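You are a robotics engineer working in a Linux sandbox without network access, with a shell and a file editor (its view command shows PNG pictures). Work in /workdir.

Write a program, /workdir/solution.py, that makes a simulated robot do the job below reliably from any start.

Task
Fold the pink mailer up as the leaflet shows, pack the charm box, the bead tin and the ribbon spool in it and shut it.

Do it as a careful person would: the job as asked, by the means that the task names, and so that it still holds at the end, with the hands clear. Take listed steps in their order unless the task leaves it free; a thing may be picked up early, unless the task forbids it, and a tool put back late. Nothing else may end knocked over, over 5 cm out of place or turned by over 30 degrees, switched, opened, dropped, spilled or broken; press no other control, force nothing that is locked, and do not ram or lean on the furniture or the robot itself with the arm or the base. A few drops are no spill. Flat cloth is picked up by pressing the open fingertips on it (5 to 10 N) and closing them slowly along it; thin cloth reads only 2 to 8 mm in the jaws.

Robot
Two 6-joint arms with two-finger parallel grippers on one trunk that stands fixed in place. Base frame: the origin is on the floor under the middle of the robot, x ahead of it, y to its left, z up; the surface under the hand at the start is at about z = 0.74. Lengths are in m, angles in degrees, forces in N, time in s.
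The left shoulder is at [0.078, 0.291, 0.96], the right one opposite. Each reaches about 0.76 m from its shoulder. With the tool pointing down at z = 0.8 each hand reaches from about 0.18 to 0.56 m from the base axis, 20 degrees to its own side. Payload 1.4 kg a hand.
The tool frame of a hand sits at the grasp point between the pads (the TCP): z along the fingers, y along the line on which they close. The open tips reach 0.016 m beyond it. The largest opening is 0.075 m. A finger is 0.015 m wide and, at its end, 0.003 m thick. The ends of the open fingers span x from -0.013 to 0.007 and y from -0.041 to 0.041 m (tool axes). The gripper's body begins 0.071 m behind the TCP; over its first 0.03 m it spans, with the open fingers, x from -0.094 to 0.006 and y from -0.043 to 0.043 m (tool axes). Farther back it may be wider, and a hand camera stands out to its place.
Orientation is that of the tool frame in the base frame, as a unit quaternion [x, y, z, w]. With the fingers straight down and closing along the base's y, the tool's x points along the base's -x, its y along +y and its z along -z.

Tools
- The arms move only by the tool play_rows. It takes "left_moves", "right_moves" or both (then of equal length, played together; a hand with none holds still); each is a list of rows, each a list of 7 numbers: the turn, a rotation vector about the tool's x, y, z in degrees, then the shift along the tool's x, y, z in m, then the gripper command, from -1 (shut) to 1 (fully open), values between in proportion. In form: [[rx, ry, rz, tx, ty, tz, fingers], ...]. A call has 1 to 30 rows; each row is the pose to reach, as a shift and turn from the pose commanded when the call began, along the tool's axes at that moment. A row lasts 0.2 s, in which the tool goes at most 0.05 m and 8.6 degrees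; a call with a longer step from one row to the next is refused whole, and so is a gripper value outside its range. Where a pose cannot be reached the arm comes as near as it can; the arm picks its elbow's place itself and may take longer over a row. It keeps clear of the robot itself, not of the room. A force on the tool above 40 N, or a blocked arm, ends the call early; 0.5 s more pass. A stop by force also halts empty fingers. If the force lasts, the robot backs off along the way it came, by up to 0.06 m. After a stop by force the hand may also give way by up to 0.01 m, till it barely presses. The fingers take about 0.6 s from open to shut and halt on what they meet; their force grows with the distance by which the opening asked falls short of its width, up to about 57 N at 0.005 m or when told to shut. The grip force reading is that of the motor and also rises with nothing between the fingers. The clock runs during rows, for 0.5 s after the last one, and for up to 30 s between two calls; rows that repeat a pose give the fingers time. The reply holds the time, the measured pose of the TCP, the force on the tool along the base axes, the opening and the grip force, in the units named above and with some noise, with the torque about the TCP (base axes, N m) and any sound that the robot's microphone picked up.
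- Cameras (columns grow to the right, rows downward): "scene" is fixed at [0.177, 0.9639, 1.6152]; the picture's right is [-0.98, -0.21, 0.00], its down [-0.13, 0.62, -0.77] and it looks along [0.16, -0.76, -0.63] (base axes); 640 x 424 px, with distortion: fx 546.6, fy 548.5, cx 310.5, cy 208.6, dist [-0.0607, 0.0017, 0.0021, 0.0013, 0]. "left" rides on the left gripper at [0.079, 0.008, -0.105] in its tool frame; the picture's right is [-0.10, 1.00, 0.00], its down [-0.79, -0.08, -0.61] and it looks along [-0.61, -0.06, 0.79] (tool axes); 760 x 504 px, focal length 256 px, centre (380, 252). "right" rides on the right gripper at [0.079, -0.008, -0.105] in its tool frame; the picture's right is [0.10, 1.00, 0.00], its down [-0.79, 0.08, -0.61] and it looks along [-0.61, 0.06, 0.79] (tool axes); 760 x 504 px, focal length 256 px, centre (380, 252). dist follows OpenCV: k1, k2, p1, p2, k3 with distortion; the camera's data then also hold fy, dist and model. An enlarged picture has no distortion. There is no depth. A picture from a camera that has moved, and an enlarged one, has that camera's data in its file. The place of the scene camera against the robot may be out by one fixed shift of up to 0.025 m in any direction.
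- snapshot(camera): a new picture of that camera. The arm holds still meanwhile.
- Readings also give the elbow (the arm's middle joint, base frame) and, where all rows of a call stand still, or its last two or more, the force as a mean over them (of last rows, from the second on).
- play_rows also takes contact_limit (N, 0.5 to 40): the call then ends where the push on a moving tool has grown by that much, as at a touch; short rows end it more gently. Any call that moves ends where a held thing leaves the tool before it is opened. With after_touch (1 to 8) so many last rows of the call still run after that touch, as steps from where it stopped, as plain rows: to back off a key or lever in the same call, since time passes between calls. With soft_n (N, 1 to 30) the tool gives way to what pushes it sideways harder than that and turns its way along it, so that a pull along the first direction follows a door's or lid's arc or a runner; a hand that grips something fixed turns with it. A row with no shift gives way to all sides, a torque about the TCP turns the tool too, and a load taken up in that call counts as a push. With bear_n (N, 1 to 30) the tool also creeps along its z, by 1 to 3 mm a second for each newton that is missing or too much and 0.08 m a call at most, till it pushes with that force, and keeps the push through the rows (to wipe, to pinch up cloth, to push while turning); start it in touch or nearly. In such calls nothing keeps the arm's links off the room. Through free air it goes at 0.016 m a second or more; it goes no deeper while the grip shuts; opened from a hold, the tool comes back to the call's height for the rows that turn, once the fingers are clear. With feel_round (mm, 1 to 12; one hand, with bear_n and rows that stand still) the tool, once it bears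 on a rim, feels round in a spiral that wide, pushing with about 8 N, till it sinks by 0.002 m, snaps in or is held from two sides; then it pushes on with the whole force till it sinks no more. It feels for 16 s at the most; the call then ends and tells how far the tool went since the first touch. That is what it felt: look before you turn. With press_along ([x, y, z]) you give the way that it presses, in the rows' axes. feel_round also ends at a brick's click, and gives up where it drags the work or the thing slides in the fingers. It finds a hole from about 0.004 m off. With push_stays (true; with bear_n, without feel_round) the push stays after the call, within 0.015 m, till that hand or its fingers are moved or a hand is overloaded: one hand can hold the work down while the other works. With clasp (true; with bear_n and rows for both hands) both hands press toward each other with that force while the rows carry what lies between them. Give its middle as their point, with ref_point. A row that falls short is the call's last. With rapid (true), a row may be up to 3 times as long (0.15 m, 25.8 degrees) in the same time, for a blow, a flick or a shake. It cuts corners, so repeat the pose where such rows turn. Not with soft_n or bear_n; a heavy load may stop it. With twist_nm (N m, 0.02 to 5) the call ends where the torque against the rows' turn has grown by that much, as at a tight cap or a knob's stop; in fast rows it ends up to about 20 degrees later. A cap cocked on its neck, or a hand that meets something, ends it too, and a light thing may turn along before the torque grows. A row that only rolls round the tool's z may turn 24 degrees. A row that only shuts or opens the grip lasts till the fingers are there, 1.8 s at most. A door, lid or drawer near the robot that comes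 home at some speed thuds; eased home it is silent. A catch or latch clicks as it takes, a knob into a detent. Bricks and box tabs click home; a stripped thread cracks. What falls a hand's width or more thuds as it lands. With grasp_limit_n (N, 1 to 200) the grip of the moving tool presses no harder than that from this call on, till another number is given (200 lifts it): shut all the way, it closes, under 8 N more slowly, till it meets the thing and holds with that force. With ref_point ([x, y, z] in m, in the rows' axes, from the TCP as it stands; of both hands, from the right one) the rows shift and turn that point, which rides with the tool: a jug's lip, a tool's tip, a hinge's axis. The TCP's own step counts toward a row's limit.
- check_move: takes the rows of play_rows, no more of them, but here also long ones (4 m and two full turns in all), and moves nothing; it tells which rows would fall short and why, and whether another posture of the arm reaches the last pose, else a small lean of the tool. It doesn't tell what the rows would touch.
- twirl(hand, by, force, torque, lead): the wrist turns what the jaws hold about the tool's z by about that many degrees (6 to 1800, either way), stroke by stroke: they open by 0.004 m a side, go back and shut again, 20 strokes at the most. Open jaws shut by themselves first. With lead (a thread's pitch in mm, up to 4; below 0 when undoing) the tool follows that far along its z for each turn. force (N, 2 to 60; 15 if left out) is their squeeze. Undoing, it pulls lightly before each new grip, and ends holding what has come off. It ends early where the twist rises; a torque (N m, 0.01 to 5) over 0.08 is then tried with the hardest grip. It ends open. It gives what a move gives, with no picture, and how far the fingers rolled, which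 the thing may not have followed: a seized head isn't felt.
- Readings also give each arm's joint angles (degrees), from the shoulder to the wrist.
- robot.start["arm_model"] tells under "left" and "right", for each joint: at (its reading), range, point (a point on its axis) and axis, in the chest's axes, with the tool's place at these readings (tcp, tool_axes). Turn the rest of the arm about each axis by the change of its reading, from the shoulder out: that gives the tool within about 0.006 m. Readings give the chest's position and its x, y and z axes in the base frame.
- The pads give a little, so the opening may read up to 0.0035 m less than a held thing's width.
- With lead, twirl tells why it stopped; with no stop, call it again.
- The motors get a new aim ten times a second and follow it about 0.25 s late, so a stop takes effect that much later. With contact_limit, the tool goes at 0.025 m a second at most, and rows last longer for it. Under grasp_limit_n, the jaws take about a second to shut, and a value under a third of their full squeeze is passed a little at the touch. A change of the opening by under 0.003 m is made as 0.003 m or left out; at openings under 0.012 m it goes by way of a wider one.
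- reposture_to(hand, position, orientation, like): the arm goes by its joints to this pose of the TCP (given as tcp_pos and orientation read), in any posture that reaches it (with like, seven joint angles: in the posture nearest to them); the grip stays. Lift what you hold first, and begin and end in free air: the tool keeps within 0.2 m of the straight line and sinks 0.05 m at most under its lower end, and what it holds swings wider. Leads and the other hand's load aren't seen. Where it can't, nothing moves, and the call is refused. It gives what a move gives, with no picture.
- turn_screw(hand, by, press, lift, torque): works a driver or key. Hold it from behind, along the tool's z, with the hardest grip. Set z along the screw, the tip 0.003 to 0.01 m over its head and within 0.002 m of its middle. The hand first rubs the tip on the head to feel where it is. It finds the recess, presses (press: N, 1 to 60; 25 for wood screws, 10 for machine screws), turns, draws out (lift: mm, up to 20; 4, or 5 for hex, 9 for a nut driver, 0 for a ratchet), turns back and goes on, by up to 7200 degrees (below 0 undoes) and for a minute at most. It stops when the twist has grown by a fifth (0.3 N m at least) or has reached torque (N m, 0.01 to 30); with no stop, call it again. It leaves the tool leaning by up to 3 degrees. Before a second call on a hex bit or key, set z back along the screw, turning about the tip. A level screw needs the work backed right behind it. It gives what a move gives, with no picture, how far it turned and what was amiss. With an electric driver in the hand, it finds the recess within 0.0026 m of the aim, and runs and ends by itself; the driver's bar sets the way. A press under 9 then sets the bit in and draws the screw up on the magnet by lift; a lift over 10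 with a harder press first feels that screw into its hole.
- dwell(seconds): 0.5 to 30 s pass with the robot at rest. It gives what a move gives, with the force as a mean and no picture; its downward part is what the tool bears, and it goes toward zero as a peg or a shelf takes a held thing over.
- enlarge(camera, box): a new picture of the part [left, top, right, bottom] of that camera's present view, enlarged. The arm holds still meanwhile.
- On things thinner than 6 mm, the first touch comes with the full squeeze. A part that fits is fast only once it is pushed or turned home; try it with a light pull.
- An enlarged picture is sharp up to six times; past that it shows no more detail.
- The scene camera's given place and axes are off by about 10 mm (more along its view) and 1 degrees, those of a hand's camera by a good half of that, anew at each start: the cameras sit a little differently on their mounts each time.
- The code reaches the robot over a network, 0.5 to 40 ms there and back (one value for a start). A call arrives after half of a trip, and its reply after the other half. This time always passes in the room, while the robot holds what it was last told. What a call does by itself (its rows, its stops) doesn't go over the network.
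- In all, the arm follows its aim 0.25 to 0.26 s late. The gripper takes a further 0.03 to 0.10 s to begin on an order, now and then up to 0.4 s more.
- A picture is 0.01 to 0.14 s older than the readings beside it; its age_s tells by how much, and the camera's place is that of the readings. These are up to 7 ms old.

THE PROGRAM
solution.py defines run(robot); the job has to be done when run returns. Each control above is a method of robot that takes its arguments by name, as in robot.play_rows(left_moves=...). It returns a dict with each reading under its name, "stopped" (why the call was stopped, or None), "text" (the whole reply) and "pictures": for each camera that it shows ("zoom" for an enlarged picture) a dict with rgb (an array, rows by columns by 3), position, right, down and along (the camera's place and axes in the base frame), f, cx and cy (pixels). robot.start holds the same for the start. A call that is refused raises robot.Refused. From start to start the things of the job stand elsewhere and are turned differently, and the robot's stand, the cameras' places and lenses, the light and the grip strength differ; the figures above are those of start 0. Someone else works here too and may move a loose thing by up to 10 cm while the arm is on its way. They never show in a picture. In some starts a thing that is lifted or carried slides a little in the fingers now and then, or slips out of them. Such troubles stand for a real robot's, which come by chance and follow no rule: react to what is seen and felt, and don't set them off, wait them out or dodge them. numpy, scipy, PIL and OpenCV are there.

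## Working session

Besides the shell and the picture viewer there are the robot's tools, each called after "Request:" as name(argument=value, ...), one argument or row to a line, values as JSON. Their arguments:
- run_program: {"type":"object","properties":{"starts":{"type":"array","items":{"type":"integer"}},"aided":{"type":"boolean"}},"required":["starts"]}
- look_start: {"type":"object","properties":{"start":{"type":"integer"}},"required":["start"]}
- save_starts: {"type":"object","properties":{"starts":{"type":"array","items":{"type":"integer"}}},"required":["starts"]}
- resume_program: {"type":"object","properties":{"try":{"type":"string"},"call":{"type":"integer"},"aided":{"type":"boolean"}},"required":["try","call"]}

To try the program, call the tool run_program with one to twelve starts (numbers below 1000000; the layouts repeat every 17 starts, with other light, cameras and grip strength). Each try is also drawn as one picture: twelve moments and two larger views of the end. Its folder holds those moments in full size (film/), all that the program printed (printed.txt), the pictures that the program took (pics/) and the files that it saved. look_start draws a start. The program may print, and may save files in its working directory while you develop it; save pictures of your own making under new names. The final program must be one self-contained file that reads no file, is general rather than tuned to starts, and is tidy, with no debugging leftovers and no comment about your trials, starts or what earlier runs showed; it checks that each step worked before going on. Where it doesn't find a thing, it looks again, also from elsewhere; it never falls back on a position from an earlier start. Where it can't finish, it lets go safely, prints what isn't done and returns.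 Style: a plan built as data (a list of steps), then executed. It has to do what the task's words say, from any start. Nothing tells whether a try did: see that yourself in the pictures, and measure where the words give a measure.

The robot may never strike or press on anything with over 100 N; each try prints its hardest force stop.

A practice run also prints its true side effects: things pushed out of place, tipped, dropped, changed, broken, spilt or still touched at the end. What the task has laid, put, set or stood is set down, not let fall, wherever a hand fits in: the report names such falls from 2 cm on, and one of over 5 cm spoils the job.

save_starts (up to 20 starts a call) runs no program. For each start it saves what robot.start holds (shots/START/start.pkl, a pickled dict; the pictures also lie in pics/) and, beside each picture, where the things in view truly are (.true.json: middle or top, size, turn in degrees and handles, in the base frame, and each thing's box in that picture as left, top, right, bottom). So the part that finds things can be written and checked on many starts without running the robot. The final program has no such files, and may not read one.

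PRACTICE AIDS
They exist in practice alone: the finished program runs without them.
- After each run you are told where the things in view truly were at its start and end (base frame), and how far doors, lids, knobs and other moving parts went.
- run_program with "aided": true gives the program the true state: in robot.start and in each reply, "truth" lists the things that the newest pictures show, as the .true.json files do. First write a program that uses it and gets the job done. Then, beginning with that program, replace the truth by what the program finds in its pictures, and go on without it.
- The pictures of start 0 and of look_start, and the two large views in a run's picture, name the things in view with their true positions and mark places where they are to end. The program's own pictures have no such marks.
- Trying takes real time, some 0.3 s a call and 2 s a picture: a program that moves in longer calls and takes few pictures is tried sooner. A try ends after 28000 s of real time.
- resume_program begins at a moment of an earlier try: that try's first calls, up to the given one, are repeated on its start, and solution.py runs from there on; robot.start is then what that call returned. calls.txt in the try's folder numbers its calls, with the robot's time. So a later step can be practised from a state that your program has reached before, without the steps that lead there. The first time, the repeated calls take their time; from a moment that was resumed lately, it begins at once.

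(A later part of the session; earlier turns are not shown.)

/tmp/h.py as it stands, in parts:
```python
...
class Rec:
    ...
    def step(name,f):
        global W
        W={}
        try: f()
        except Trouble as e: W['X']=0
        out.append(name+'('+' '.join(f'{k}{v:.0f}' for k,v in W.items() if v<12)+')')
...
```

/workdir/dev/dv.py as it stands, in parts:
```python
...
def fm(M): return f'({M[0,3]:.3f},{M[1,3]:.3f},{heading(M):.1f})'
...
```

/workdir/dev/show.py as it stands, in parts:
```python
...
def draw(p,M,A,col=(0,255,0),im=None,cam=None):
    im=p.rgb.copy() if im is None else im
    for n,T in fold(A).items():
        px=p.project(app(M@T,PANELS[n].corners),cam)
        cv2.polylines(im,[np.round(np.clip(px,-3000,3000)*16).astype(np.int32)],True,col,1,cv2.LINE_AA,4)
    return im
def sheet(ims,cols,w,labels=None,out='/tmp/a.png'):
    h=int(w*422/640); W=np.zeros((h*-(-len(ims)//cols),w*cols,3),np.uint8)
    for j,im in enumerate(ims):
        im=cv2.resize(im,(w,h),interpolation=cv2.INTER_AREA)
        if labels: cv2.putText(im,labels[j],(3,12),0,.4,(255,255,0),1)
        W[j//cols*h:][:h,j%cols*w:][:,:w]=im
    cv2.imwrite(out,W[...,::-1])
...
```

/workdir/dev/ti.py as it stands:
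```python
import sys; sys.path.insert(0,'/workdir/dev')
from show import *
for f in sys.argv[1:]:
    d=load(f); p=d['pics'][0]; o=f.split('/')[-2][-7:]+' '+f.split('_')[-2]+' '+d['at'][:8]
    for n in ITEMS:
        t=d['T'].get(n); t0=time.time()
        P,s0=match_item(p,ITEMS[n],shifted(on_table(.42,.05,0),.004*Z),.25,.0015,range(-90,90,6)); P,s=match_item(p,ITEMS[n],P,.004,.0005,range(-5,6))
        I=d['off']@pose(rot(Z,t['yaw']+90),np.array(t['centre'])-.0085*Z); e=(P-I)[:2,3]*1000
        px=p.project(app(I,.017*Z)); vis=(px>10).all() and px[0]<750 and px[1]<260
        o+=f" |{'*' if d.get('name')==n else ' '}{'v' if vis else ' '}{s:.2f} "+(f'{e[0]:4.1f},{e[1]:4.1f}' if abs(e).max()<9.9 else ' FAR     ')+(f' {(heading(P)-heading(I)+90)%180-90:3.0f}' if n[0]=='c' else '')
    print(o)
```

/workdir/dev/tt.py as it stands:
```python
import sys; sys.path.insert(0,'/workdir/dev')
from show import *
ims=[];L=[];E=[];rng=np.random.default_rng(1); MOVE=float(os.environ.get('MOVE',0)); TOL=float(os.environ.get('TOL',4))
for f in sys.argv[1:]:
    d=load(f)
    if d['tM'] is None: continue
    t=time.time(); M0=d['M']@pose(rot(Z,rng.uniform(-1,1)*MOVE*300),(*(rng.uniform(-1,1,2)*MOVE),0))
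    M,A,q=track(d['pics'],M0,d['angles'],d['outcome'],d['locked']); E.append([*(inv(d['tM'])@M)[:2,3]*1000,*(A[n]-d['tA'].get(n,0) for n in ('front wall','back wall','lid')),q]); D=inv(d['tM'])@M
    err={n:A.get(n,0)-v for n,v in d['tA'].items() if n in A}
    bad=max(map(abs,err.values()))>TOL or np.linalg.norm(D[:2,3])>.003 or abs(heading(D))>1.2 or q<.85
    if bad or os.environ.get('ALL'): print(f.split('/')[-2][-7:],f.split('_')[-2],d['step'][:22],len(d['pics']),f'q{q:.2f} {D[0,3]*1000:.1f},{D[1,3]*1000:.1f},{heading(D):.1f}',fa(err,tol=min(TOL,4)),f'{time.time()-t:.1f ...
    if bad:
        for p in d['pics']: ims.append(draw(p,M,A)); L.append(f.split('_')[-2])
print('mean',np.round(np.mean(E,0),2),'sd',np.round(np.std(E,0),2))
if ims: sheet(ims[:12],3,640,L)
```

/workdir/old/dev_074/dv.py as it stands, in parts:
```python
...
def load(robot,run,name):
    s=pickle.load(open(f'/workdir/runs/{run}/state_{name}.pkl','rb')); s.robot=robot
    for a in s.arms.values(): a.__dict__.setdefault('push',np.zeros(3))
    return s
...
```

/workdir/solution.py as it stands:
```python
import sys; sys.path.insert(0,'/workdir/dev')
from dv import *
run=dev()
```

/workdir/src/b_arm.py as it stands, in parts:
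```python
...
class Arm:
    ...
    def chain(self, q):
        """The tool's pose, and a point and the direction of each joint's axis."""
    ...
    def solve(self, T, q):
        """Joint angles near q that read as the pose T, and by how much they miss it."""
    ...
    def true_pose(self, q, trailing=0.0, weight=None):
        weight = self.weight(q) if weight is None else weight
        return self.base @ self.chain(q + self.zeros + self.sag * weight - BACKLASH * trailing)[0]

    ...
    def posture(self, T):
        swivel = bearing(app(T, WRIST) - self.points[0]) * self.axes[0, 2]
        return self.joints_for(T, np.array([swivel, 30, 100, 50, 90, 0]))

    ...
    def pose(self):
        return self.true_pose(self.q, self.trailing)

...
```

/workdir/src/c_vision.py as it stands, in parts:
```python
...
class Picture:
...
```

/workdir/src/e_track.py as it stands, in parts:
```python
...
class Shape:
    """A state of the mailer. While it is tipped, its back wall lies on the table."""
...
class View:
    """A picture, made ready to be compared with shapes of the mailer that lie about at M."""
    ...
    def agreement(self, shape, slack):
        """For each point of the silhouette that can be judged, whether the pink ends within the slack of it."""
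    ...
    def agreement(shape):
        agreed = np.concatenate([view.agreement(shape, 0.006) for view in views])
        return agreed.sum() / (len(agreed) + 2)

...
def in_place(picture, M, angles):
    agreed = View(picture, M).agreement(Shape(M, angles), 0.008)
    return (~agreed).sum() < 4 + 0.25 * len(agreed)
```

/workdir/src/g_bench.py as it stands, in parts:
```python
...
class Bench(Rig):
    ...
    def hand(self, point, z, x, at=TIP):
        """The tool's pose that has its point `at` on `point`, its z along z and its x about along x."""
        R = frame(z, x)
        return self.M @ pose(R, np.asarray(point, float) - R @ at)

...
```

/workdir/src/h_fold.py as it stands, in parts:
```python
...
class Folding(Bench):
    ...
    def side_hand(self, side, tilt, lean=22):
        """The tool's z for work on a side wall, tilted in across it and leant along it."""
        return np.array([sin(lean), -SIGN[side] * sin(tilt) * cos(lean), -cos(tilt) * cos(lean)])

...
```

```bash
cd /workdir; awk '/== pack the ribbon/{f=1} f' runs/093_start18/log.txt | cut -c1-170 | head -30; grep -E "^tray|calibrat" runs/093_start18/log.txt; cat dev/dry.py; cat dev/bot.py
```

```text
== pack the ribbon spool #1 call 814 t=773
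816 look_for:59      l[2 196 229] e[1 0 0] f[0.2 -0.4 -0.5] w74.5 r[27 -352 211] e[0 -1 3] f[0.1 0.1 1.2] w40.0 |1,1,-1 t0 
   ribbon spool q0.96 (0.537,0.108,-3.1)  true tilt 0 inbox [158 248 4] err [-1 0 0]
819 pack:105         l[162 249 63] e[-1 -2 -2] f[-0.4 -0.1 0.5] w74.5 |1,1,-1 t0 
   ribbon spool q0.98 (0.537,0.109,-17.2)  true tilt 0 inbox [158 248 4] err [-1 1 0]
822 take:126         l[160 249 12] e[1 -2 -1] f[-0.1 -0.1 0.4] w74.5 |1,1,-1 t0 
824 take:127         l[158 250 7] e[3 -4 4] f[-0.6 -0.2 2.3] w49.1 |1,1,-1 t0 
827 take:132         l[157 250 39] e[5 -3 2] f[-0.4 -0.2 1.7] w49.0 |1,1,-1 t0 
829 bear:138         l[-23 228 85] e[2 -1 0] f[0.1 -0.1 0.5] w49.0 |1,1,-0 t0 
832 bear:138         l[-2 36 89] e[0 -3 -1] f[0 -0.2 -0.2] w49.0 |1,1,-0 t0 
835 put_in:150       l[-2 60 36] e[0 0 -1] f[-0.2 0.1 0.3] w49.0 |0,2,-1 t0 
837 put_in:151       l[-1 60 14] e[0 -5 0] f[-0.1 -0.4 0.7] w49.0 |0,2,-1 t0 
839 set_down:161     l[0 57 8] e[-1 -2 2] f[-0.2 0 0.8] w49.0 |0,2,-1 t0 
841 set_down:162     l[0 56 7] e[0 1 1] f[-0.3 0.1 0.8] w49.0 |1,2,-0 t0 
843 set_down:163     l[-1 57 7] e[0 0 1] f[-0.3 0 0.8] w56.0 |0,2,-1 t0 
845 set_down:165     l[-4 76 95] e[3 1 0] f[0.2 0.1 -0.1] w56.0 |0,2,-1 t0 
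847 put_in:153       l[-12 -4 124] e[-2 -2 -4] f[0.1 -0.1 -0.8] w56.0 |0,2,-0 t0 
  seen (0.327,-0.100,-12.6) FW=90 BW=89 LID=-20 q0.98 0s ERR -0.3,-3.8,-0.2 
   ribbon spool q0.97 (0.336,-0.045,-102.6) [-3 56] true tilt 0 inbox [-2 55 3] err [-1 -3 0]
   charm box q0.77 (0.314,-0.143,-101.6) [-4 -45] true tilt 0 inbox [-2 -45 3] err [-3 -3 0]
   bead tin q0.96 (0.327,-0.097,-102.6) [-1 4] true tilt 0 inbox [-1 0 4] err [-1 -1 -1]
  seen (0.327,-0.097,-12.3) FW=90 BW=89 LID=-20 q0.97 0s ERR -0.9,-0.8,0.4 
== pack the ribbon spool #2 call 852 t=809
854 look_for:59      l[1 195 231] e[1 0 -2] f[0.4 -0.7 -1.2] w74.9 r[27 -353 213] e[2 -1 1] f[0.2 0 1] w40.0 |1,1,-1 t0 
   ribbon spool q0.57 NONE [-3 56] true tilt 0 inbox [-3 55 3]
855 look_for:59      l[1 195 231] e[1 0 -2] f[0.4 -0.7 -1.2] w74.9 r[27 -353 213] e[2 -1 1] f[0.2 0 1] w40.0 |1,1,-1 t0 
Trouble as it went to pack the ribbon spool: the left hand cannot reach [0.324 -0.066 0.943]
  seen (0.328,-0.098,-12.4) FW=90 BW=89 LID=-20 q0.98 0s ERR -0.4,-1.0,0.3 
== pack the ribbon spool #3 call 859 t=818
861 look_for:59      l[1 195 229] e[1 0 0] f[0.3 -0.3 -0.2] w74.9 r[27 -354 213] e[1 0 1] f[0.3 0.1 0.4] w40.0 |0,1,-0 t0 
   calibrate (0.392,-0.254,26.9) misfit 0.96 n113
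   calibrate (0.392,-0.254,26.9) misfit 0.97 n113
calibrated (0.392,-0.254,26.9) true (0.409,-0.252,27.1)
tray (0.450,0.105,3.0) pry(0.375,-0.195,-26.0) fold(0.375,-0.120,-65.0) right ears(0.375,-0.205,-9.0) left ears(0.360,-0.200,-3.0) right side(0.362,-0.195,4.0) left side(0.368,-0.185,-2.0) pack(0.330,-0.095,-12.0) wings(0.330,-0.080,13.0) shut(0.468,-0.095,-11.0)
import sys; sys.path.insert(0,'/workdir/dev')
from dv import *
import plan,json
class Fake:
    class Refused(Exception): pass
class Dry(Job):
    n=0; rows=0
    def __init__(s,k):
        r=Fake(); r.start=pickle.load(open(f'/workdir/shots/{k}/start.pkl','rb')); Job.__init__(s,r); s.k=k; s.T={}
        for f in glob.glob(f'/workdir/shots/{k}/pics/*.true.json'):
            d=json.load(open(f)); s.T.update({t['name']:t for t in (d if isinstance(d,list) else d['things'])})
        s.items={n:pose(rot(Z,s.T[n]['yaw']+90),np.array(s.T[n]['centre'])-.0085*Z) for n in ITEMS}; s.msgs=[]; s.outcome={}
    def survey(s): s.survey0(); s.sure=True
    def survey0(s):
        m=s.T['pink mailer']; s.move({side: s.arms[side].swing([PARKED[side]]) for side in SIDES})
        s.M=on_table(*m['centre'][:2],m['yaw']+90); s.tray=true_tray(s.T); s.edge=app(s.M,np.c_[OUTLINE,0*OUTLINE[:,0]])[:,0].min()
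        if VERB: print({k:fm(s.station(k)) for k in STATIONS},fm(s.tray))
    def demand(s,c,o):
        if 'reach' in o: Job.demand(s,c,o)
    def look(s,*a): pass
    def glance(s,*a): pass
    def estimate(s,p,o): s.angles.update(o); s.sure=True
    def spot(s,p,name,around,reach):
        P=s.items[name]; s.forget(name)
        if s.inside(P): s.stowed[name]=app(inv(s.M),P[:3,3])
        else: s.places[name]=P
        return P
    def holds(s): return s.load is not None
    def latch_side(s,side,c): s.clicks=c; Job.latch_side(s,side,c)
    def set_down(s,T,h): n=s.load[0]; Job.set_down(s,T,h); s.items[n]=pose(rot(Z,bearing(np.cross(T[:3,1],Z))),app(T,TIP)-.007*Z)
    def note_command(s,arm,part,stopped): Job.note_command(s,arm,part,stopped); arm.q=arm.wanted
    def perform(s,step):
        s.tries[step.what]+=1; s.attempt=s.tries[step.what]
        try: step.action(s); s.see(step.outcome)
        except Trouble as t: s.msgs.append(f'TROUBLE {step.what} {t} {[x.lineno for x in traceback.extract_tb(t.__traceback__)][1:3]}'); raise
    def see(s,outcome=None):
        s.angles.update(outcome or {}); Job.see(s,outcome)
    def call(s,name,**kw):
        s.n+=1
        if name=='play_rows':
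            L={k:np.array([a.command@nudge(np.r_[r[:3],np.array(r[3:6])*1000]) for r in kw[k+'_moves']]) for k,a in s.arms.items()}; s.rows+=len(L['left']); worst={}
            def note(n,d,f,lim,i):
                if d.min()<worst.get(n,(lim,))[0]: worst[n]=(d.min(),f[d.argmin()],i)
            for k in SIDES:
                if np.abs(L[k]-s.arms[k].command).max()<1e-6 and not caller().startswith('bring_lid'): continue
                M=s.M if s.M is not None else on_table(5,5,0)
                g,far,room,q=plan.gaps(k,inv(M)@L[k],s.arms[k].opening,M,s.angles)
                for i in range(len(room)):
                    note('plate'+k[0],g['plate'][i],far,.008,i); note('room'+k[0],room[i:i+1]/1000,[0],.002,i)
                    if not s.busy[k] or caller().startswith(('pack','take','set_down','bear','put_in')):
                        for n in (PANELS if not s.busy[k] else ['lid','tuck flap','left lid wing','right lid wing','left outer wall','right inner wall','left inner wall','back wall','front wall']): note(k[0]+'-'+SH.get(n,n),g[n][i],far,.008,i)
            for i in range(len(L['left'])):
                if np.linalg.norm(L['left'][i,:3,3]-L['right'][i,:3,3])<.38:
                    g,far,_,_=plan.gaps('left',L['left'][i:i+1],s.arms['left'].opening,np.eye(4),{},('right',L['right'][i],s.arms['right'].opening),skip=PANELS); note('hands',g['other'][0],far,-.002,i)
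            if worst: s.msgs.append(f'{caller()}{"" if caller()!="see" else "("+str(list(s.tries)[-1][:18])+")"} '+' '.join(f'{n}:{d*1000:.0f}@{f*1000:.0f}r{i}/{len(L["left"])}' for n,(d,f,i) in worst.items()))
        return {'text':'','stopped':None}
PLAN[0]=PLAN[0]._replace(action=Dry.survey)
import dv; dv.in_place=lambda *a:True; dv.find_item=lambda *a:None
def one(k):
    import io,contextlib
    s=Dry(k)
    try:
        with contextlib.redirect_stdout(sys.stdout if VERB else io.StringIO()): 
            k0=0
            if os.environ.get('FROM'):
                s.survey(); s.M=s.station("pack" if "wings" in os.environ["FROM"] else "left side"); s.latched=set(SIDES); s.tries['x']=1
                while os.environ['FROM'] not in PLAN[k0].what: s.angles.update(PLAN[k0].outcome); k0+=1
                s.see()
            work_through(s,PLAN[k0:])
    except Trouble: pass
    return k,s.msgs,s.n,s.rows,{a[:12]:b for a,b in s.tries.items() if b>1}
VERB=len(sys.argv)==2
if __name__=='__main__':
    from multiprocessing import Pool
    ks=[int(a) for a in sys.argv[1:]] or range(17)
    if VERB:
        k,m,n,r,t=one(ks[0]); print('\n'.join(m)); print(n,r,t)
    else:
        import re,collections; agg=collections.OrderedDict()
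        for k,m,n,r,t in Pool(2).map(one,ks):
            for l in m:
                if l.startswith('TROUBLE'): print(k,l); continue
                w=l.split(') ') if l.startswith('see(') else l.split(' ',1)
                for it in w[1].split(): a,b=it.split(':'); agg.setdefault((w[0],a),{}); d=agg[w[0],a]; d[k]=min(d.get(k,99),int(b.split('@')[0]))
        for (a,b),d in agg.items(): print(a,b,(f'all {min(d.values())}..{max(d.values())}' if len(d)>9 else ' '.join(f'{k}:{v}' for k,v in d.items())))
import numpy as np, pickle, os
from kin import *
SIDES=('left','right')
def lerp(A,B,t):
    return pose(A[:3,:3]@Rot.from_rotvec(t*rotvec(A[:3,:3].T@B[:3,:3])).as_matrix(),A[:3,3]+t*(B[:3,3]-A[:3,3]))
def gap(A,B):
    return np.linalg.norm(A[:3,3]-B[:3,3]),np.degrees(np.linalg.norm(rotvec(A[:3,:3].T@B[:3,:3])))
class Bot:
    def __init__(s,robot):
        s.robot=robot; s.n=0; s.last=dict(robot.start); s.truth=robot.start.get('truth')
        s.kin={k:Kin(robot.start,k) for k in SIDES}
        s.cmd={k:s.read(k) for k in SIDES}; s.grip={k:1.0 for k in SIDES}; s.mem={}
    def __getstate__(s):
        d=dict(s.__dict__); d.pop('robot'); d['last']={k:v for k,v in d['last'].items() if k!='pictures'}; return d
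    def save(s,name):
        pickle.dump(s,open(f'state_{name}.pkl','wb')); print(f'== saved {name} at call {s.n}')
    @staticmethod
    def load(robot,path):
        s=pickle.load(open(path,'rb')); s.robot=robot; return s
    def call(s,name,**kw):
        r=getattr(s.robot,name)(**kw); s.n+=1
        if 'clock' in r: s.last=r
        if 'truth' in r: s.truth=r['truth']
        return r
    def read(s,k): return pose(Rot.from_quat(s.last[k+'_orientation']).as_matrix(),s.last[k+'_tcp_pos'])
    def q(s,k): return np.array(s.last[k+'_joint angles'])[J]
    def force(s,k): return np.array(s.last.get(k+'_mean force',s.last[k+'_contact_force']))
    def dense(s,k,path,step,turn):
        out=[];A=s.cmd[k]
        for B in path:
            d,a=gap(A,B); n=max(1,int(np.ceil(max(d/step,a/turn))))
            out+=[lerp(A,B,(i+1)/n) for i in range(n)]; A=B
        return out
    def go(s,step=0.03,turn=7.5,hold=0,grip=None,left=None,right=None,**kw):
        P={k:s.dense(k,[p] if isinstance(p,np.ndarray) else p,step,turn) for k,p in (('left',left),('right',right)) if p is not None}
        n=max(len(p) for p in P.values())+hold
        for k in P:
            P[k]+= [P[k][-1]]*(n-len(P[k]))
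            if grip is not None: s.grip[k]=grip
        for i in range(0,n,30):
            rows={}
            for k in P:
                I=inv(s.cmd[k]); rows[k+'_moves']=[[*map(float,np.degrees(rotvec((I@T)[:3,:3]))),*map(float,(I@T)[:3,3]),float(s.grip[k])] for T in P[k][i:i+30]]
            r=s.call('play_rows',**rows,**kw)
            for l in r['text'].split('\n'):
                if not l.startswith(('clock','left_','right_','chest','left joints','right joints')): print('   !',s.n,l[:260])
            if r['stopped']:
                for k in P:
                    seq=[s.cmd[k]]+P[k][i:i+30]; M=s.read(k)
                    c=[lerp(a,b,t) for a,b in zip(seq,seq[1:]) for t in np.linspace(0,1,31)]
                    s.cmd[k]=min(c,key=lambda T:np.dot(gap(T,M),(1,0.002)))
                return r
            for k in P: s.cmd[k]=P[k][i:i+30][-1]
        return r
    def mv(s,k,path,**kw): return s.go(**{k:path},**kw)
    def fingers(s,k,g,n=4,**kw): return s.mv(k,s.cmd[k],grip=g,hold=n-1,**kw)
    def shift(s,k,d,**kw): return s.mv(k,pose(None,d)@s.cmd[k],**kw)
    def snap(s,cam,box=None):
        r=s.call('snapshot',camera=cam) if box is None else s.call('enlarge',camera=cam,box=[int(x) for x in box])
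        return r['pictures'][cam if box is None else 'zoom']
    def rep(s,k,tag=''):
        M=s.read(k);C=s.cmd[k]
        print(f'{s.n:3d} {tag:10s}{k[0]} p',np.round(M[:3,3]*1000,1),'err',np.round((M[:3,3]-C[:3,3])*1000,1),np.round(np.degrees(rotvec(M[:3,:3]@C[:3,:3].T)),1),'F',np.round(s.force(k),1),'w',s.last[k+'_gripper_width'],'q',np.round(s.q(k)).astype(int))
    def ang(s,tag=''):
        sh=lambda n:''.join(w[0] for w in n.split()[2:]).upper()
        T={t['name']:t for t in s.truth}; m=T.get('pink mailer',{})
        print(f'{s.n:3d} {tag:10s}',m.get('centre'),m.get('yaw'),'tilt',m.get('tilt'),' '.join(f"{sh(n)}={t['now']:.0f}" for n,t in sorted(T.items()) if 'now' in t))
import sys as _sys
def quiet():
    _sys.stdout=open('log.txt','w',buffering=1)
def P(p,yaw=0,tilt=0,side=0): return pose(rot((0,0,1),yaw)@rot((0,1,0),-tilt)@rot((1,0,0),side)@frame((0,0,-1),(-1,0,0)),p)
np.set_printoptions(suppress=True,linewidth=170)
```

```bash
cd /workdir; ls runs/093_start18 | head -80 | tr '\n' ' '; sed -n 686,692p runs/093_start18/calls.txt | cut -c1-400; cat > /tmp/lag.py <<'E'
import sys; sys.path.insert(0,'/workdir/dev')
import os; os.environ['QUIET']='1'
from dv import *
for r in sys.argv[1:]:
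    print(r)
    for side in SIDES:
        D=[];L=[]
        for f in sorted(glob.glob(f'/workdir/runs/{r}/state_*.pkl'))[1:]:
            s=pickle.load(open(f,'rb')); a=s.arms[side]; D.append(a.wanted-a.q); L.append(a.lead/JOINT_LAG)
        D=np.array(D);L=np.array(L)
        print(side,'mean',np.round(D.mean(0),2),'along',np.round((D*L).sum(0)/(L*L).sum(0),2),'sd',np.round(D.std(0),2))
E
python3 /tmp/lag.py 093_start18 093_start19 093_start21 093_start22 093_start24 093_start25 093_start31 093_start32
```

```text
calls.txt data_0105_box.pkl data_0112_box.pkl data_0127_box.pkl data_0142_box.pkl data_0173_box.pkl data_0204_box.pkl data_0230_box.pkl data_0254_box.pkl data_0266_box.pkl data_0293_box.pkl data_0312_box.pkl data_0324_box.pkl data_0336_box.pkl data_0359_box.pkl data_0375_box.pkl data_0387_box.pkl data_0406_box.pkl data_0418_box.pkl data_0441_box.pkl data_0455_box.pkl data_0545_box.pkl data_0557_box.pkl data_0645_box.pkl data_0668_box.pkl data_0702_box.pkl data_0706_box.pkl data_0737_box.pkl data_0741_box.pkl data_0772_box.pkl data_0776_box.pkl data_0810_box.pkl data_0814_box.pkl data_0848_box.pkl data_0852_box.pkl data_0855_item.pkl data_0859_box.pkl data_0862_item.pkl data_0866_box.pkl data_0869_item.pkl data_0873_box.pkl data_0876_item.pkl data_0880_box.pkl data_0883_item.pkl data_0887_box.pkl data_0890_item.pkl data_0894_box.pkl film film.png log.txt pics printed.txt solution.py state_0000.pkl state_0105.pkl state_0112.pkl state_0127.pkl state_0142.pkl state_0173.pkl state_0204.pkl state_0230.pkl state_0254.pkl state_0293.pkl state_0312.pkl state_0359.pkl state_0406.pkl state_0441.pkl state_0545.pkl state_0645.pkl state_0668.pkl state_0706.pkl state_0741.pkl state_0776.pkl state_0814.pkl state_0852.pkl state_0859.pkl state_0866.pkl state_0873.pkl state_0880.pkl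 state_0887.pkl 686 666.6 s play_rows
687 666.6 s snapshot
688 666.8 s check_move
689 668.1 s play_rows
690 668.2 s check_move
691 669.5 s play_rows
692 669.5 s check_move
093_start18
left mean [0.09 -0 -0.07 0 0.04 0.02] along [0.09 -0.07 0.04 0.06 -0 0] sd [0.14 0.34 0.46 0.25 0.19 0.22]
right mean [0.09 0.05 0.09 -0.19 0.13 -0.03] along [0.22 -0.05 -0.02 -0.01 -0.19 0.02] sd [0.34 0.17 0.26 0.31 0.3 0.29]
093_start19
left mean [-0.13 -0.45 0.2 -0.02 -0.09 -0.25] along [-0.12 -0.36 -0.21 0.06 -0.09 -0.14] sd [0.25 0.64 0.87 0.49 0.23 0.35]
right mean [0.11 0.31 -0.2 0.07 0.09 0.07] along [-0.09 -0.31 0.07 0.1 -0.23 -0.06] sd [0.22 0.15 0.31 0.29 0.29 0.28]
093_start21
left mean [0.02 0.07 -0.08 0.03 0.03 0.03] along [0.04 0.11 0.27 0.13 -0.02 0.01] sd [0.11 0.46 0.79 0.39 0.2 0.16]
right mean [-0.02 -0.01 -0.03 -0.07 -0.01 0.06] along [0.04 -0.14 -0.02 -0.09 -0.08 -0.04] sd [0.14 0.26 0.24 0.19 0.2 0.17]
093_start22
left mean [-0.19 -0.1 -0.29 0.16 -0.22 -0.22] along [-0.16 -0.13 0.21 -0.02 0.21 0.25] sd [0.23 0.35 0.58 0.35 0.29 0.32]
right mean [0.01 0.29 -0.11 -0.02 0.02 0.08] along [0.13 -0.3 0.08 0.16 -0.06 -0.11] sd [0.23 0.18 0.34 0.26 0.2 0.22]
093_start24
left mean [0.04 0.17 -0.29 0.17 -0.04 0.03] along [0.03 -0.06 0.22 0.14 0.01 -0.08] sd [0.16 0.42 0.61 0.43 0.14 0.19]
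right mean [-0.06 0.28 -0.04 -0.1 0.02 -0.02] along [0.04 -0.27 -0.02 -0.09 -0.08 -0] sd [0.17 0.22 0.19 0.25 0.18 0.21]
093_start25
left mean [0.04 -0.38 0.6 -0.43 -0.04 -0.05] along [0.05 -0.37 -0.58 -0.32 -0.14 0.02] sd [0.16 1.13 1.52 0.98 0.24 0.22]
right mean [0.18 0.16 -0.1 -0.02 0.29 0.15] along [0.06 -0.19 0.07 0.06 -0.28 -0.08] sd [0.22 0.27 0.32 0.29 0.31 0.27]
093_start31
left mean [-0.09 -0.14 -0.11 0.08 -0.09 -0.15] along [-0.01 -0.19 0.1 0.15 0.06 0.04] sd [0.19 0.59 0.87 0.5 0.13 0.2]
right mean [-0.12 0.28 -0.13 0.13 -0.09 -0.2] along [-0.02 -0.27 -0.08 0.12 -0.07 0.1] sd [0.21 0.23 0.34 0.26 0.21 0.35]
093_start32
left mean [-0.13 0.16 -0.67 0.43 -0.14 -0.08] along [-0.12 -0.2 0.23 0.39 0.11 0.01] sd [0.1 0.33 0.68 0.41 0.14 0.13]
right mean [0.11 0.19 -0.15 -0.06 0.11 0.13] along [0.07 -0.19 0.01 -0.03 -0.1 -0.11] sd [0.16 0.17 0.3 0.09 0.24 0.24]
```

```bash
cd /workdir; cat > /tmp/r.py <<'E'
import sys; sys.path.insert(0,'/workdir/dev')
import os; os.environ['QUIET']='1'
from dv import *
import plan
for r in sys.argv[1:]:
    for f in sorted(glob.glob(f'/workdir/runs/{r}/state_*.pkl'))[1:]:
        s=pickle.load(open(f,'rb'))
        if s.step.startswith('roll the left'):
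            side='left'; out=Y; a=s.arms[side]
            def finger(beyond,height,tilt,lean=25): return s.hand(out*(0.0933+beyond)+height*Z,s.side_hand(side,tilt,lean),-X)
            for T in (finger(.155,.03,50),finger(.145,.016,55)):
                q,room=a.posture(T); R,pts,_=a.chain(q)
                print(r,fm(s.M),'room',round(a.room(T)),'q',np.round(q).astype(int),'cam',np.round(app(R,BULGES[0])*1000),'true',np.round(app(T,BULGES[0])*1000),'wrist',np.round(app(R,WRIST)*1000),'j4',np.round(pts[3]*1000))
            break
E
python3 /tmp/r.py 093_start18 093_start19 093_start21 093_start22 093_start24 093_start25 093_start31 084_start{0,4,8,14}; grep -h "robot's body" runs/*/log.txt runs/*/printed.txt | cut -c1-200 | sort | uniq -c | head -20
```

```text
093_start18 (0.363,-0.189,3.1) room 14 q [23 33 146 -47 68 51] cam [232 106 825] true [213 118 825] wrist [320 190 889] j4 [270 211 938]
093_start18 (0.363,-0.189,3.1) room 14 q [23 41 146 -59 65 55] cam [233 100 805] true [213 112 805] wrist [319 190 862] j4 [266 212 908]
093_start19 (0.362,-0.190,5.2) room 2 q [26 31 158 -59 68 52] cam [183 114 825] true [201 111 825] wrist [272 195 891] j4 [220 220 937]
093_start19 (0.362,-0.190,5.2) room 3 q [27 42 157 -73 66 56] cam [182 108 806] true [202 105 805] wrist [270 195 864] j4 [216 222 906]
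093_start21 (0.358,-0.252,3.7) room 10 q [37 33 148 -60 76 61] cam [198 43 834] true [205 53 825] wrist [282 130 897] j4 [233 168 935]
093_start21 (0.358,-0.252,3.7) room 10 q [37 42 148 -72 74 65] cam [197 38 815] true [205 48 805] wrist [282 130 871] j4 [230 170 905]
093_start22 (0.357,-0.203,5.8) room -2 q [28 32 151 -54 70 54] cam [204 94 824] true [193 97 825] wrist [293 176 889] j4 [243 203 935]
093_start22 (0.357,-0.203,5.8) room -1 q [28 42 150 -67 67 58] cam [204 88 804] true [194 91 805] wrist [292 176 862] j4 [239 204 904]
093_start24 (0.361,-0.189,5.4) room 4 q [27 31 156 -59 69 54] cam [191 108 826] true [199 111 825] wrist [278 191 891] j4 [226 217 936]
093_start24 (0.361,-0.189,5.4) room 5 q [27 42 155 -73 66 57] cam [190 103 806] true [200 105 805] wrist [276 192 864] j4 [222 219 905]
093_start25 (0.364,-0.192,5.2) room 5 q [24 32 155 -56 66 50] cam [193 120 820] true [203 109 825] wrist [284 199 886] j4 [233 222 934]
093_start25 (0.364,-0.192,5.2) room 6 q [24 42 154 -70 64 54] cam [193 115 800] true [204 104 805] wrist [282 200 859] j4 [229 224 903]
093_start31 (0.362,-0.191,5.1) room 3 q [28 30 157 -60 70 52] cam [187 107 825] true [202 110 825] wrist [272 189 895] j4 [220 216 939]
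093_start31 (0.362,-0.191,5.1) room 3 q [28 41 157 -74 68 56] cam [186 102 805] true [202 105 805] wrist [271 189 869] j4 [216 218 908]
084_start0 (0.361,-0.192,4.8) room 7 q [25 31 153 -57 69 55] cam [207 103 830] true [203 110 825] wrist [291 191 893] j4 [238 216 937]
084_start0 (0.361,-0.192,4.8) room 7 q [25 41 153 -71 66 58] cam [207 98 811] true [203 105 805] wrist [291 191 867] j4 [235 217 907]
084_start4 (0.356,-0.247,2.7) room 12 q [36 32 148 -59 74 60] cam [202 49 835] true [209 61 825] wrist [288 135 899] j4 [238 171 937]
084_start4 (0.356,-0.247,2.7) room 13 q [36 41 147 -71 72 63] cam [202 44 816] true [209 55 805] wrist [288 135 873] j4 [235 173 907]
      1     ! 553 left hand out of reach, approached as far as the arm can: row 21 (row 21: the arm would meet the robot's body; short by 0.004 m and 0.0 degrees)
      1     ! 71 right hand out of reach, approached as far as the arm can: row 17 (row 17: the arm would meet the robot's body; short by 0.006 m and 2.0 degrees)
      1 CRASH Trouble("left hand would fall short: row 6, 7, 8, 9 (row 6: the arm would meet the robot's body; short by 0.01 m and 4.0 degrees; no clear posture reaches the last pose from here; it does with t
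      2 Trouble as it went to roll the left side wall over and lock it: left hand would fall short: row 19, 20 (row 19: the arm would meet the robot's body; short by 0.006 m and 0.0 degrees; another posture o
      1 Trouble as it went to roll the left side wall over and lock it: left hand would fall short: row 19, 20 (row 19: the arm would meet the robot's body; short by 0.011 m and 1.0 degrees; no clear posture 
      1 Trouble as it went to roll the left side wall over and lock it: left hand would fall short: row 19, 20 (row 19: the arm would meet the robot's body; short by 0.016 m and 1.0 degrees; no clear posture 
      1 Trouble as it went to roll the left side wall over and lock it: left hand would fall short: row 20, 21, 22 (row 20: the arm would meet the robot's body; short by 0.012 m and 1.0 degrees; no clear post
      1 Trouble as it went to roll the left side wall over and lock it: left hand would fall short: row 20, 21, 22 (row 20: the arm would meet the robot's body; short by 0.014 m and 1.0 degrees; no clear post
      1 Trouble as it went to roll the left side wall over and lock it: left hand would fall short: row 21, 22 (row 21: the arm would meet the robot's body; short by 0.017 m and 1.0 degrees; no clear posture 
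      1 Trouble as it went to roll the left side wall over and lock it: left hand would fall short: row 21, 22 (row 21: the arm would meet the robot's body; short by 0.018 m and 1.0 degrees; no clear posture 
      1 Trouble in the step 'fold the lid's wings in': right hand would fall short: row 9, 10, 11, 12, 13 (row 9: the arm would meet the robot's body; short by 0.023 m and 6.0 degrees; no clear posture reache
      1 Trouble in the step 'pack the bead tin': left hand would fall short: row 3, 4, 5 (row 3: the arm would meet the robot's body; short by 0.01 m and 0.0 degrees; no clear posture reaches the last pose fr
      1 right hand would fall short: row 12, 13, 14, 15, 16, 17 (row 12: the arm would meet the robot's body; short by 0.01 m and 0.0 degrees; no clear posture reaches the last pose from here) 0.1329400539398
      1 right hand would fall short: row 2 (row 2: the arm would meet the robot's body; short by 0.05 m and 0.0 degrees; no clear posture reaches the last pose from here) 0.32746076583862305
      1 right hand would fall short: row 2 (row 2: the arm would meet the robot's body; short by 0.068 m and 0.0 degrees; no clear posture reaches the last pose from here) 0.23816609382629395
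      1 right hand would fall short: row 3 (row 3: the arm would meet the robot's body; short by 0.106 m and 0.0 degrees; no clear posture reaches the last pose from here)
      1 right hand would fall short: row 3 (row 3: the arm would meet the robot's body; short by 0.145 m and 0.0 degrees; no clear posture reaches the last pose from here)
      1 right hand would fall short: row 3 (row 3: the arm would meet the robot's body; short by 0.188 m and 0.0 degrees; no clear posture reaches the last pose from here)
      1 right hand would fall short: row 3 (row 3: the arm would meet the robot's body; short by 0.21 m and 0.0 degrees; no clear posture reaches the last pose from here)
      1 right hand would fall short: row 3 (row 3: the arm would meet the robot's body; short by 0.217 m and 0.0 degrees; no clear posture reaches the last pose from here)
```

```bash
cd /workdir; for r in runs/093* runs/084*; do echo $r $(grep -E "find_blank|^calibrated" $r/log.txt | head -2); done; cat > /tmp/r2.py <<'E'
import sys; sys.path.insert(0,'/workdir/dev')
import os; os.environ['QUIET']='1'
from dv import *
for r in sys.argv[1:]:
    f=sorted(glob.glob(f'/workdir/runs/{r}/state_*.pkl'))[2]; s=pickle.load(open(f,'rb'))
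    for side in SIDES: print(r,side,np.round(s.arms[side].values,1))
E
python3 /tmp/r2.py 093_start18 093_start19 093_start21 093_start22 093_start24 093_start25 093_start31 093_start32
```

```text
runs/093_start18 find_blank (0.415,-0.220,30.0) 0.56 calibrated (0.392,-0.254,26.9) true (0.409,-0.252,27.1)
runs/093_start19 find_blank (0.320,-0.090,-36.0) 0.79 calibrated (0.339,-0.089,-32.2) true (0.325,-0.088,-32.1)
runs/093_start21 find_blank (0.445,-0.290,-27.0) 0.79 calibrated (0.434,-0.285,-28.8) true (0.441,-0.286,-28.8)
runs/093_start22 find_blank (0.405,-0.240,-18.0) 0.88 calibrated (0.413,-0.219,-23.3) true (0.421,-0.226,-23.6)
runs/093_start24 find_blank (0.395,-0.145,6.0) 0.88 calibrated (0.393,-0.137,5.7) true (0.389,-0.140,5.2)
runs/093_start25 find_blank (0.435,-0.095,24.0) 0.69 calibrated (0.433,-0.114,24.4) true (0.428,-0.105,25.2)
runs/093_start31 find_blank (0.260,-0.105,-36.0) 0.67 calibrated (0.282,-0.115,-36.9) true (0.275,-0.115,-36.5)
runs/093_start32 find_blank (0.340,-0.215,6.0) 0.74 calibrated (0.327,-0.232,5.2) true (0.350,-0.231,5.3)
runs/084_start0 find_blank (0.300,-0.150,-6.0) 0.78 calibrated (0.284,-0.158,-8.3) true (0.296,-0.157,-7.4)
runs/084_start14 find_blank (0.260,-0.100,-36.0) 0.75 find_blank (0.260,-0.100,-39.0) 0.79
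runs/084_start4 find_blank (0.460,-0.285,-30.0) 0.85 calibrated (0.435,-0.285,-28.8) true (0.441,-0.286,-28.8)
runs/084_start8 find_blank (0.450,-0.105,27.0) 0.65 calibrated (0.437,-0.112,24.4) true (0.428,-0.105,25.2)
093_start18 left [-0.1 0 0.3 4.7 4.3 -17.1 0.3 -0.9 0.1 -21.5 1.1 -3.3 -1.6 0.2 -0.8 -0.8 -5.4 -2 0 0.1 0.2 0.8]
093_start18 right [-0.2 0 0.1 -5.6 -3.9 9.5 -0.1 -0.9 0 0.1 0.1 -2.6 0.1 -0.4 1.1 2.4 1.7 4.2 0.1 0.1 0.5 1]
093_start19 left [0.6 0.2 -0.4 3.4 -3.7 0 0.3 -1.3 -0 15.1 0.9 -4.2 0.1 0.5 -1.1 0.4 -0.1 2.4 0 0.2 0.3 0.6]
093_start19 right [-0.2 0.3 -0.5 2.7 8.3 -4.2 -0.2 -1.3 -0 -0 -0 -2.2 -0 -0.6 0.5 -3.8 -0.2 -0.7 0.1 0.1 0.3 0.9]
093_start21 left [0.4 -0.6 -0.2 1.4 0.9 2.4 -0.1 -0.7 0 12.9 3.5 -2.8 -0.1 0.5 -1 4.8 -0.8 -1.2 0 0.1 0.6 0.6]
093_start21 right [0.1 0.2 -0.5 -2.8 2.7 15.5 0.2 -1.1 0 0 -0 -5.3 -0 0 -0.5 1.8 0.1 2.1 0.1 0.1 0.5 0.7]
093_start22 left [-0 -0.1 -0.3 -0.1 0.3 3.4 0 -1.1 0 -13.9 3 -3.1 -0.4 0.3 -0.3 -0.8 -0.5 1.4 0 0.1 0.3 1]
093_start22 right [0.1 0.7 1.1 4.6 -1.8 12.2 0 -0.7 0 -0 -0.1 -1.5 0 -0 -0.2 0.9 -1.3 3.7 0 0.2 0.5 0.6]
093_start24 left [0.2 -0.3 0.2 -7.5 -4.5 15.7 0.1 -1 0.1 6.4 0.7 -3.2 -0.7 0.3 -1 1.1 -1.3 0.5 0 0.3 0.5 0.9]
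093_start24 right [0.3 0.1 -0.6 5.3 0.9 -0.7 -0.1 -0.4 -0 0 -0 -1.2 0 -0.9 0.7 -2.2 -1.5 -1.8 0 0.1 0.4 0.6]
093_start25 left [-0.2 0.4 0.5 2.4 -3.2 10.6 0.1 -1.2 -0.1 8.3 -2.2 -2.2 1 0.1 -0.5 -1.2 0.8 4 0 0.3 0.2 0.4]
093_start25 right [-0.3 -0.1 -0.1 2.8 -2 2.2 -0 -1.1 0 0 0 -2.2 0 -0.5 0.5 -1.5 3.1 2.6 0.1 0.1 0.4 1]
093_start31 left [0.1 0.4 0 -5 7 9.4 0 -0.5 -0 16 6.5 -5.9 0.1 0 -1.3 2.5 -1.2 2.7 0 0.2 0.3 0.6]
093_start31 right [-0 0.2 -0.3 -1.4 3.8 5.6 -0.2 -0.9 0 -0.1 0 -1.9 0 -0.2 0.3 -1.4 0.5 3.5 0 0 0.6 0.6]
093_start32 left [-0.5 -0.4 0.4 0.1 3.7 0.2 0.3 -0.9 0 -19.9 -1.1 -4.2 -0.3 -0 -0.9 0.8 -1 -0.2 0 0.2 0.3 0.7]
093_start32 right [-0.1 -0.3 0.4 -3.3 -0.4 -4.5 0 -0.5 0 0 0 -4.2 0 -0.3 0.6 4.3 0.1 -1.9 0 0.1 0.8 0.9]
```

```bash
cd /workdir; awk '/== pack the charm box #1/{f=1} /== pack the charm box #2/{f=0} f' runs/093_start22/log.txt | cut -c1-170 | head -30; grep -E "^tray" runs/093_start22/log.txt; ls runs/093_start22/*item* | head -8; cat dev/show.py; ls runs/093_start22/pics | tail -8
```

```text
== pack the charm box #1 call 726 t=696
728 look_for:59      l[34 199 189] e[2 2 2] f[0.5 0.4 2.1] w74.6 r[25 -343 214] e[1 -1 0] f[0.1 -0.1 0] w39.8 |2,2,-1 t0 
   charm box q0.41 NONE  true tilt 0 inbox [200 295 4]
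   bead tin q0.82 (0.501,0.118,0.5)  true tilt 0 inbox [117 260 4] err [-1 -4 0]
   ribbon spool q0.98 (0.413,0.102,0.5)  true tilt 0 inbox [34 224 4] err [-0 -3 0]
731 look_for:59      l[-10 16 137] e[1 -2 6] f[-0.2 0.2 2.2] w74.6 r[25 -344 214] e[1 -1 0] f[0.1 -0.1 -0.1] w39.8 |2,2,-1 t0 
   charm box q0.40 NONE  true tilt 0 inbox [200 295 4]
   bead tin q0.56 NONE  true tilt 0 inbox [117 260 4]
   ribbon spool q0.07 NONE  true tilt 0 inbox [34 224 4]
734 look_for:59      l[-108 106 277] e[2 4 2] f[0 1.6 3.7] w74.6 r[26 -344 214] e[1 -1 0] f[0.1 -0.1 -0.1] w39.8 |2,2,-1 t0 
   charm box q0.37 NONE  true tilt 0 inbox [199 296 4]
   bead tin q0.60 NONE  true tilt 0 inbox [116 261 4]
   ribbon spool q0.06 NONE  true tilt 0 inbox [33 225 4]
737 look_for:59      r[25 -184 284] e[1 1 -1] f[0.1 0 -0.3] w74.9 l[-144 414 215] e[4 3 -1] f[0.3 0.2 -0.2] w74.6 |2,2,-0 t0 
   charm box q0.24 NONE  true tilt 0 inbox [201 294 4]
   bead tin q0.65 NONE  true tilt 0 inbox [118 260 4]
   ribbon spool q0.66 NONE  true tilt 0 inbox [35 224 4]
Trouble as it went to pack the charm box: the charm box is not to be seen
  seen (0.328,-0.107,-12.2) FW=91 BW=89 LID=-19 q0.98 0s ERR -2.1,-1.7,0.5 
tray (0.505,0.115,9.0) pry(0.375,-0.195,-26.0) fold(0.375,-0.120,-65.0) right ears(0.375,-0.205,-9.0) left ears(0.360,-0.205,-3.0) right side(0.362,-0.205,4.0) left side(0.368,-0.185,-2.0) pack(0.330,-0.100,-12.0) wings(0.330,-0.090,13.0) shut(0.468,-0.095,-11.0)
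runs/093_start22/data_0729_item.pkl
runs/093_start22/data_0732_item.pkl
runs/093_start22/data_0735_item.pkl
runs/093_start22/data_0738_item.pkl
runs/093_start22/data_0745_item.pkl
runs/093_start22/data_0748_item.pkl
runs/093_start22/data_0751_item.pkl
runs/093_start22/data_0754_item.pkl
import sys; sys.path.insert(0,'/workdir/dev')
from dv import *
def load(f):
    d=pickle.load(open(f,'rb')); d['pics']=[unpack_pic(p) for p in d['pictures']]; d['f']=f; return d
def draw(p,M,A,col=(0,255,0),im=None,cam=None):
    im=p.rgb.copy() if im is None else im
    for n,T in fold(A).items():
        px=p.project(app(M@T,PANELS[n].corners),cam)
        cv2.polylines(im,[np.round(np.clip(px,-3000,3000)*16).astype(np.int32)],True,col,1,cv2.LINE_AA,4)
    return im
def sheet(ims,cols,w,labels=None,out='/tmp/a.png'):
    h=int(w*422/640); W=np.zeros((h*-(-len(ims)//cols),w*cols,3),np.uint8)
    for j,im in enumerate(ims):
        im=cv2.resize(im,(w,h),interpolation=cv2.INTER_AREA)
        if labels: cv2.putText(im,labels[j],(3,12),0,.4,(255,255,0),1)
        W[j//cols*h:][:h,j%cols*w:][:,:w]=im
    cv2.imwrite(out,W[...,::-1])
if __name__=='__main__':
    ims=[];L=[]
    for f in sys.argv[4:]:
        d=load(f)
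        for p in d['pics']:
            ims.append(draw(p,d['tM'],d['tA']) if sys.argv[3]=='t' else p.rgb); L.append(f.split('_')[-2]+' '+d['step'][:28])
    sheet(ims,int(sys.argv[1]),int(sys.argv[2]),L)
883_left.json
883_left.png
886_right.json
886_right.png
889_zoom.json
889_zoom.png
890_zoom.json
890_zoom.png
```

```bash
cd /workdir; python3 dev/show.py 2 640 n runs/093_start22/data_07{29,32,35,38}_item.pkl
```

```text
(no output)
```

View /tmp/a.png

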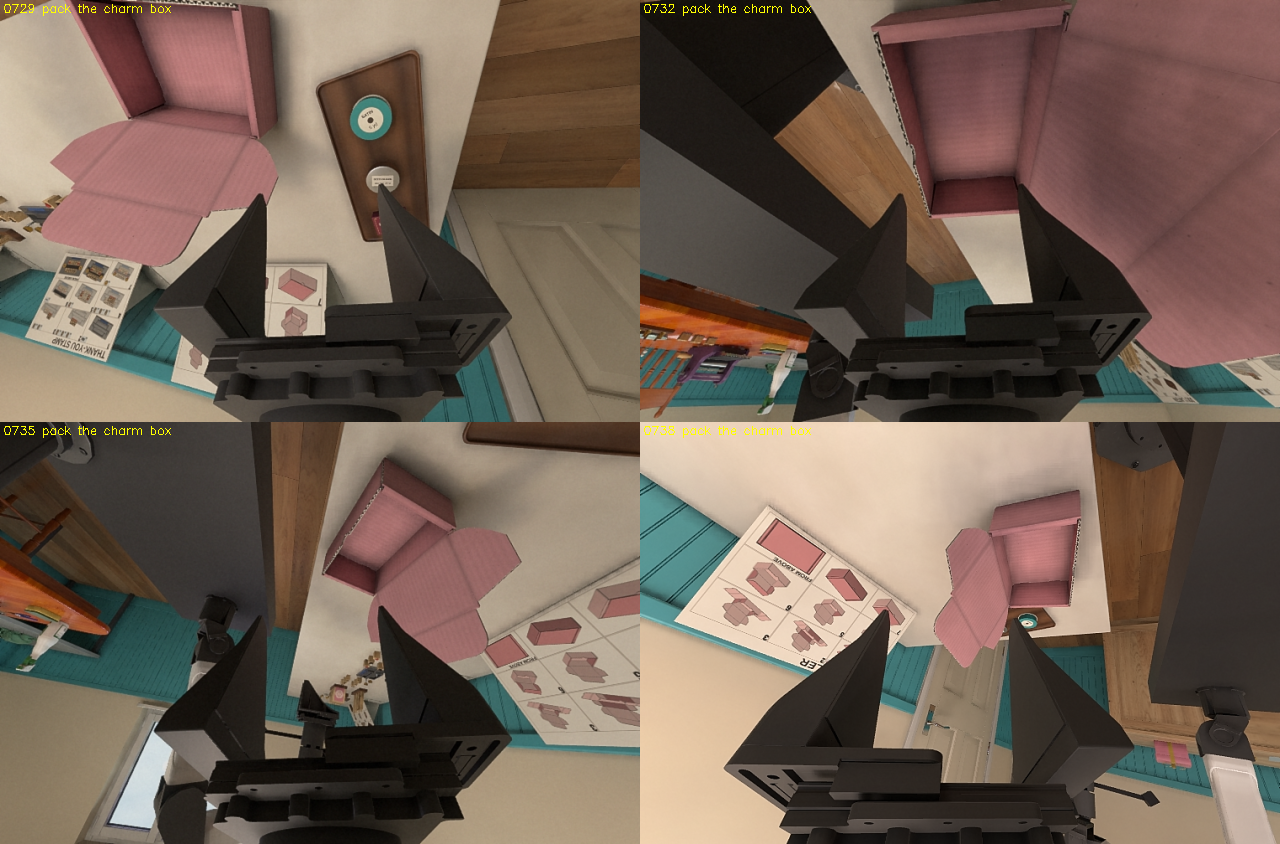

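```bash
cd /workdir; cat > dev/gl.py <<'E'
"""replay the glances of runs: python3 dev/gl.py runs..."""
import sys; sys.path.insert(0,'/workdir/dev')
import os; os.environ['QUIET']='1'
from show import *
import json
def glances(r):
    S=sorted(glob.glob(f'/workdir/runs/{r}/state_*.pkl')); N=[int(f[-8:-4]) for f in S]+[9999]
    for f,a,b in zip(S,N,N[1:]):
        s=pickle.load(open(f,'rb'))
        if s.M is None or s.step.startswith('find'): continue
        P=sorted((int(os.path.basename(p).split('_')[0]),p) for p in glob.glob(f'/workdir/runs/{r}/pics/*t.png'))
        P=[p for p in P if a<p[0]<=b]
        if s.step.startswith('pack'): P=P[2:3] if len(P)>2 and not any(s.step.endswith(k) for k in s.stowed) else []
        else: P=P[:1]
        for n,p in P:
            side=p.split('_')[-1][:-4]; j=json.load(open(p[:-3]+'json')); j['rgb']=cv2.imread(p)[...,::-1]; pic=Picture(j); arm=s.arms[side]
            R=pic.pose@inv(arm.given_mount); q=arm.solve(R,arm.posture(R)[0])[0]; pic.pose=arm.true_pose(q)@arm.mount
            yield n,s,pic
if __name__=='__main__':
    ims=[];L=[]
    for r in sys.argv[1:]:
        o=[]
        for n,s,pic in glances(r):
            a=View(pic,s.M).agreement(Shape(s.M,s.angles),.008); ok=in_place(pic,s.M,s.angles); o.append(f'{s.step[:4]}{n}:{(~a).sum()}/{len(a)}{"" if ok else "!!"}')
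            if not ok and not any(l.startswith(r[4:]+s.step[:14]) for l in L): ims.append(draw(pic,s.M,s.angles)); L.append(f'{r[4:]}{s.step[:14]} {n}')
        print(r,' '.join(o))
    if ims: sheet(ims[:6],2,640,L)
E
cat runs/093_start22/pics/883_left.json | tr -d ' \n' | cut -c1-400; echo; python3 dev/gl.py 093_start{18,19,21,22,24,25,31,32}
```

```text
{"position":[0.2534,0.1421,1.0934],"right":[0.977,0.147,-0.1548],"down":[0.2029,-0.4148,0.887],"along":[0.0662,-0.8979,-0.4351],"f":256.1,"cx":380.0,"cy":252.0,"age_s":0.033}

093_start18 slid113:8/158 slid130:76/85!! pry 148:71/90!! pry 199:2/129 fold233:13/69 fold263:98/101!! fold331:104/112!! fold401:9/142 roll450:116/159!! roll594:3/172 pack798:9/73 pack833:0/50
093_start19 slid121:4/197 pry 129:114/121!! pry 180:3/134 star215:7/103 fold244:4/39 fold252:114/121!! fold320:104/104!! fold390:4/155 roll440:91/148!! roll569:6/224 roll593:4/217 fold616:6/211
093_start21 slid121:8/105 pry 129:48/52!! star182:9/97 fold212:83/87!! fold239:26/82!! fold289:98/101!! fold364:10/134 roll414:84/141!! roll540:5/193 pack660:23/126 pack688:0/0 pack724:4/58 brin752:10/65 fold765:107/118!! tuck874:9/138
093_start22 slid120:1/88 pry 128:63/75!! pry 180:3/134 star215:1/85 fold244:91/94!! fold271:21/79 fold321:85/91!! fold391:9/130 stan441:106/151!! stan477:0/111 roll509:38/149 roll666:10/209 pack784:6/191 pack800:7/194 pack817:7/195 pack833:7/198
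093_start24 slid120:2/150 pry 128:92/113!! pry 180:10/158 pry 215:10/158 fold249:46/104!! fold277:122/126!! fold345:96/99!! fold420:10/160 roll469:107/154!! roll585:7/221 pack733:1/56 pack764:1/55 pack795:2/57 pack826:2/60 pack857:1/61
093_start25 slid120:4/175 slid128:92/97!! pry 145:96/103!! pry 197:2/138 fold231:19/75 fold261:114/116!! fold329:91/96!! fold403:12/176 roll453:100/159!! roll584:2/215 pack716:1/109 pack742:0/68 pack769:13/190 brin800:1/67 fold821:32/75!! tuck929:14/162 tuck1000:103/114!! tuck1041:76/125!!
093_start31 slid120:2/138 slid128:94/116!! pry 145:70/85!! pry 196:4/134 pry 230:4/134 pry 264:4/134 fold298:29/80!! fold326:108/118!! fold394:113/122!! fold464:13/140 roll513:110/154!! roll652:2/209 roll675:2/208
093_start32 slid120:28/172 slid128:90/110!! pry 146:77/135!! star198:11/107 fold228:105/109!! fold254:28/98
```

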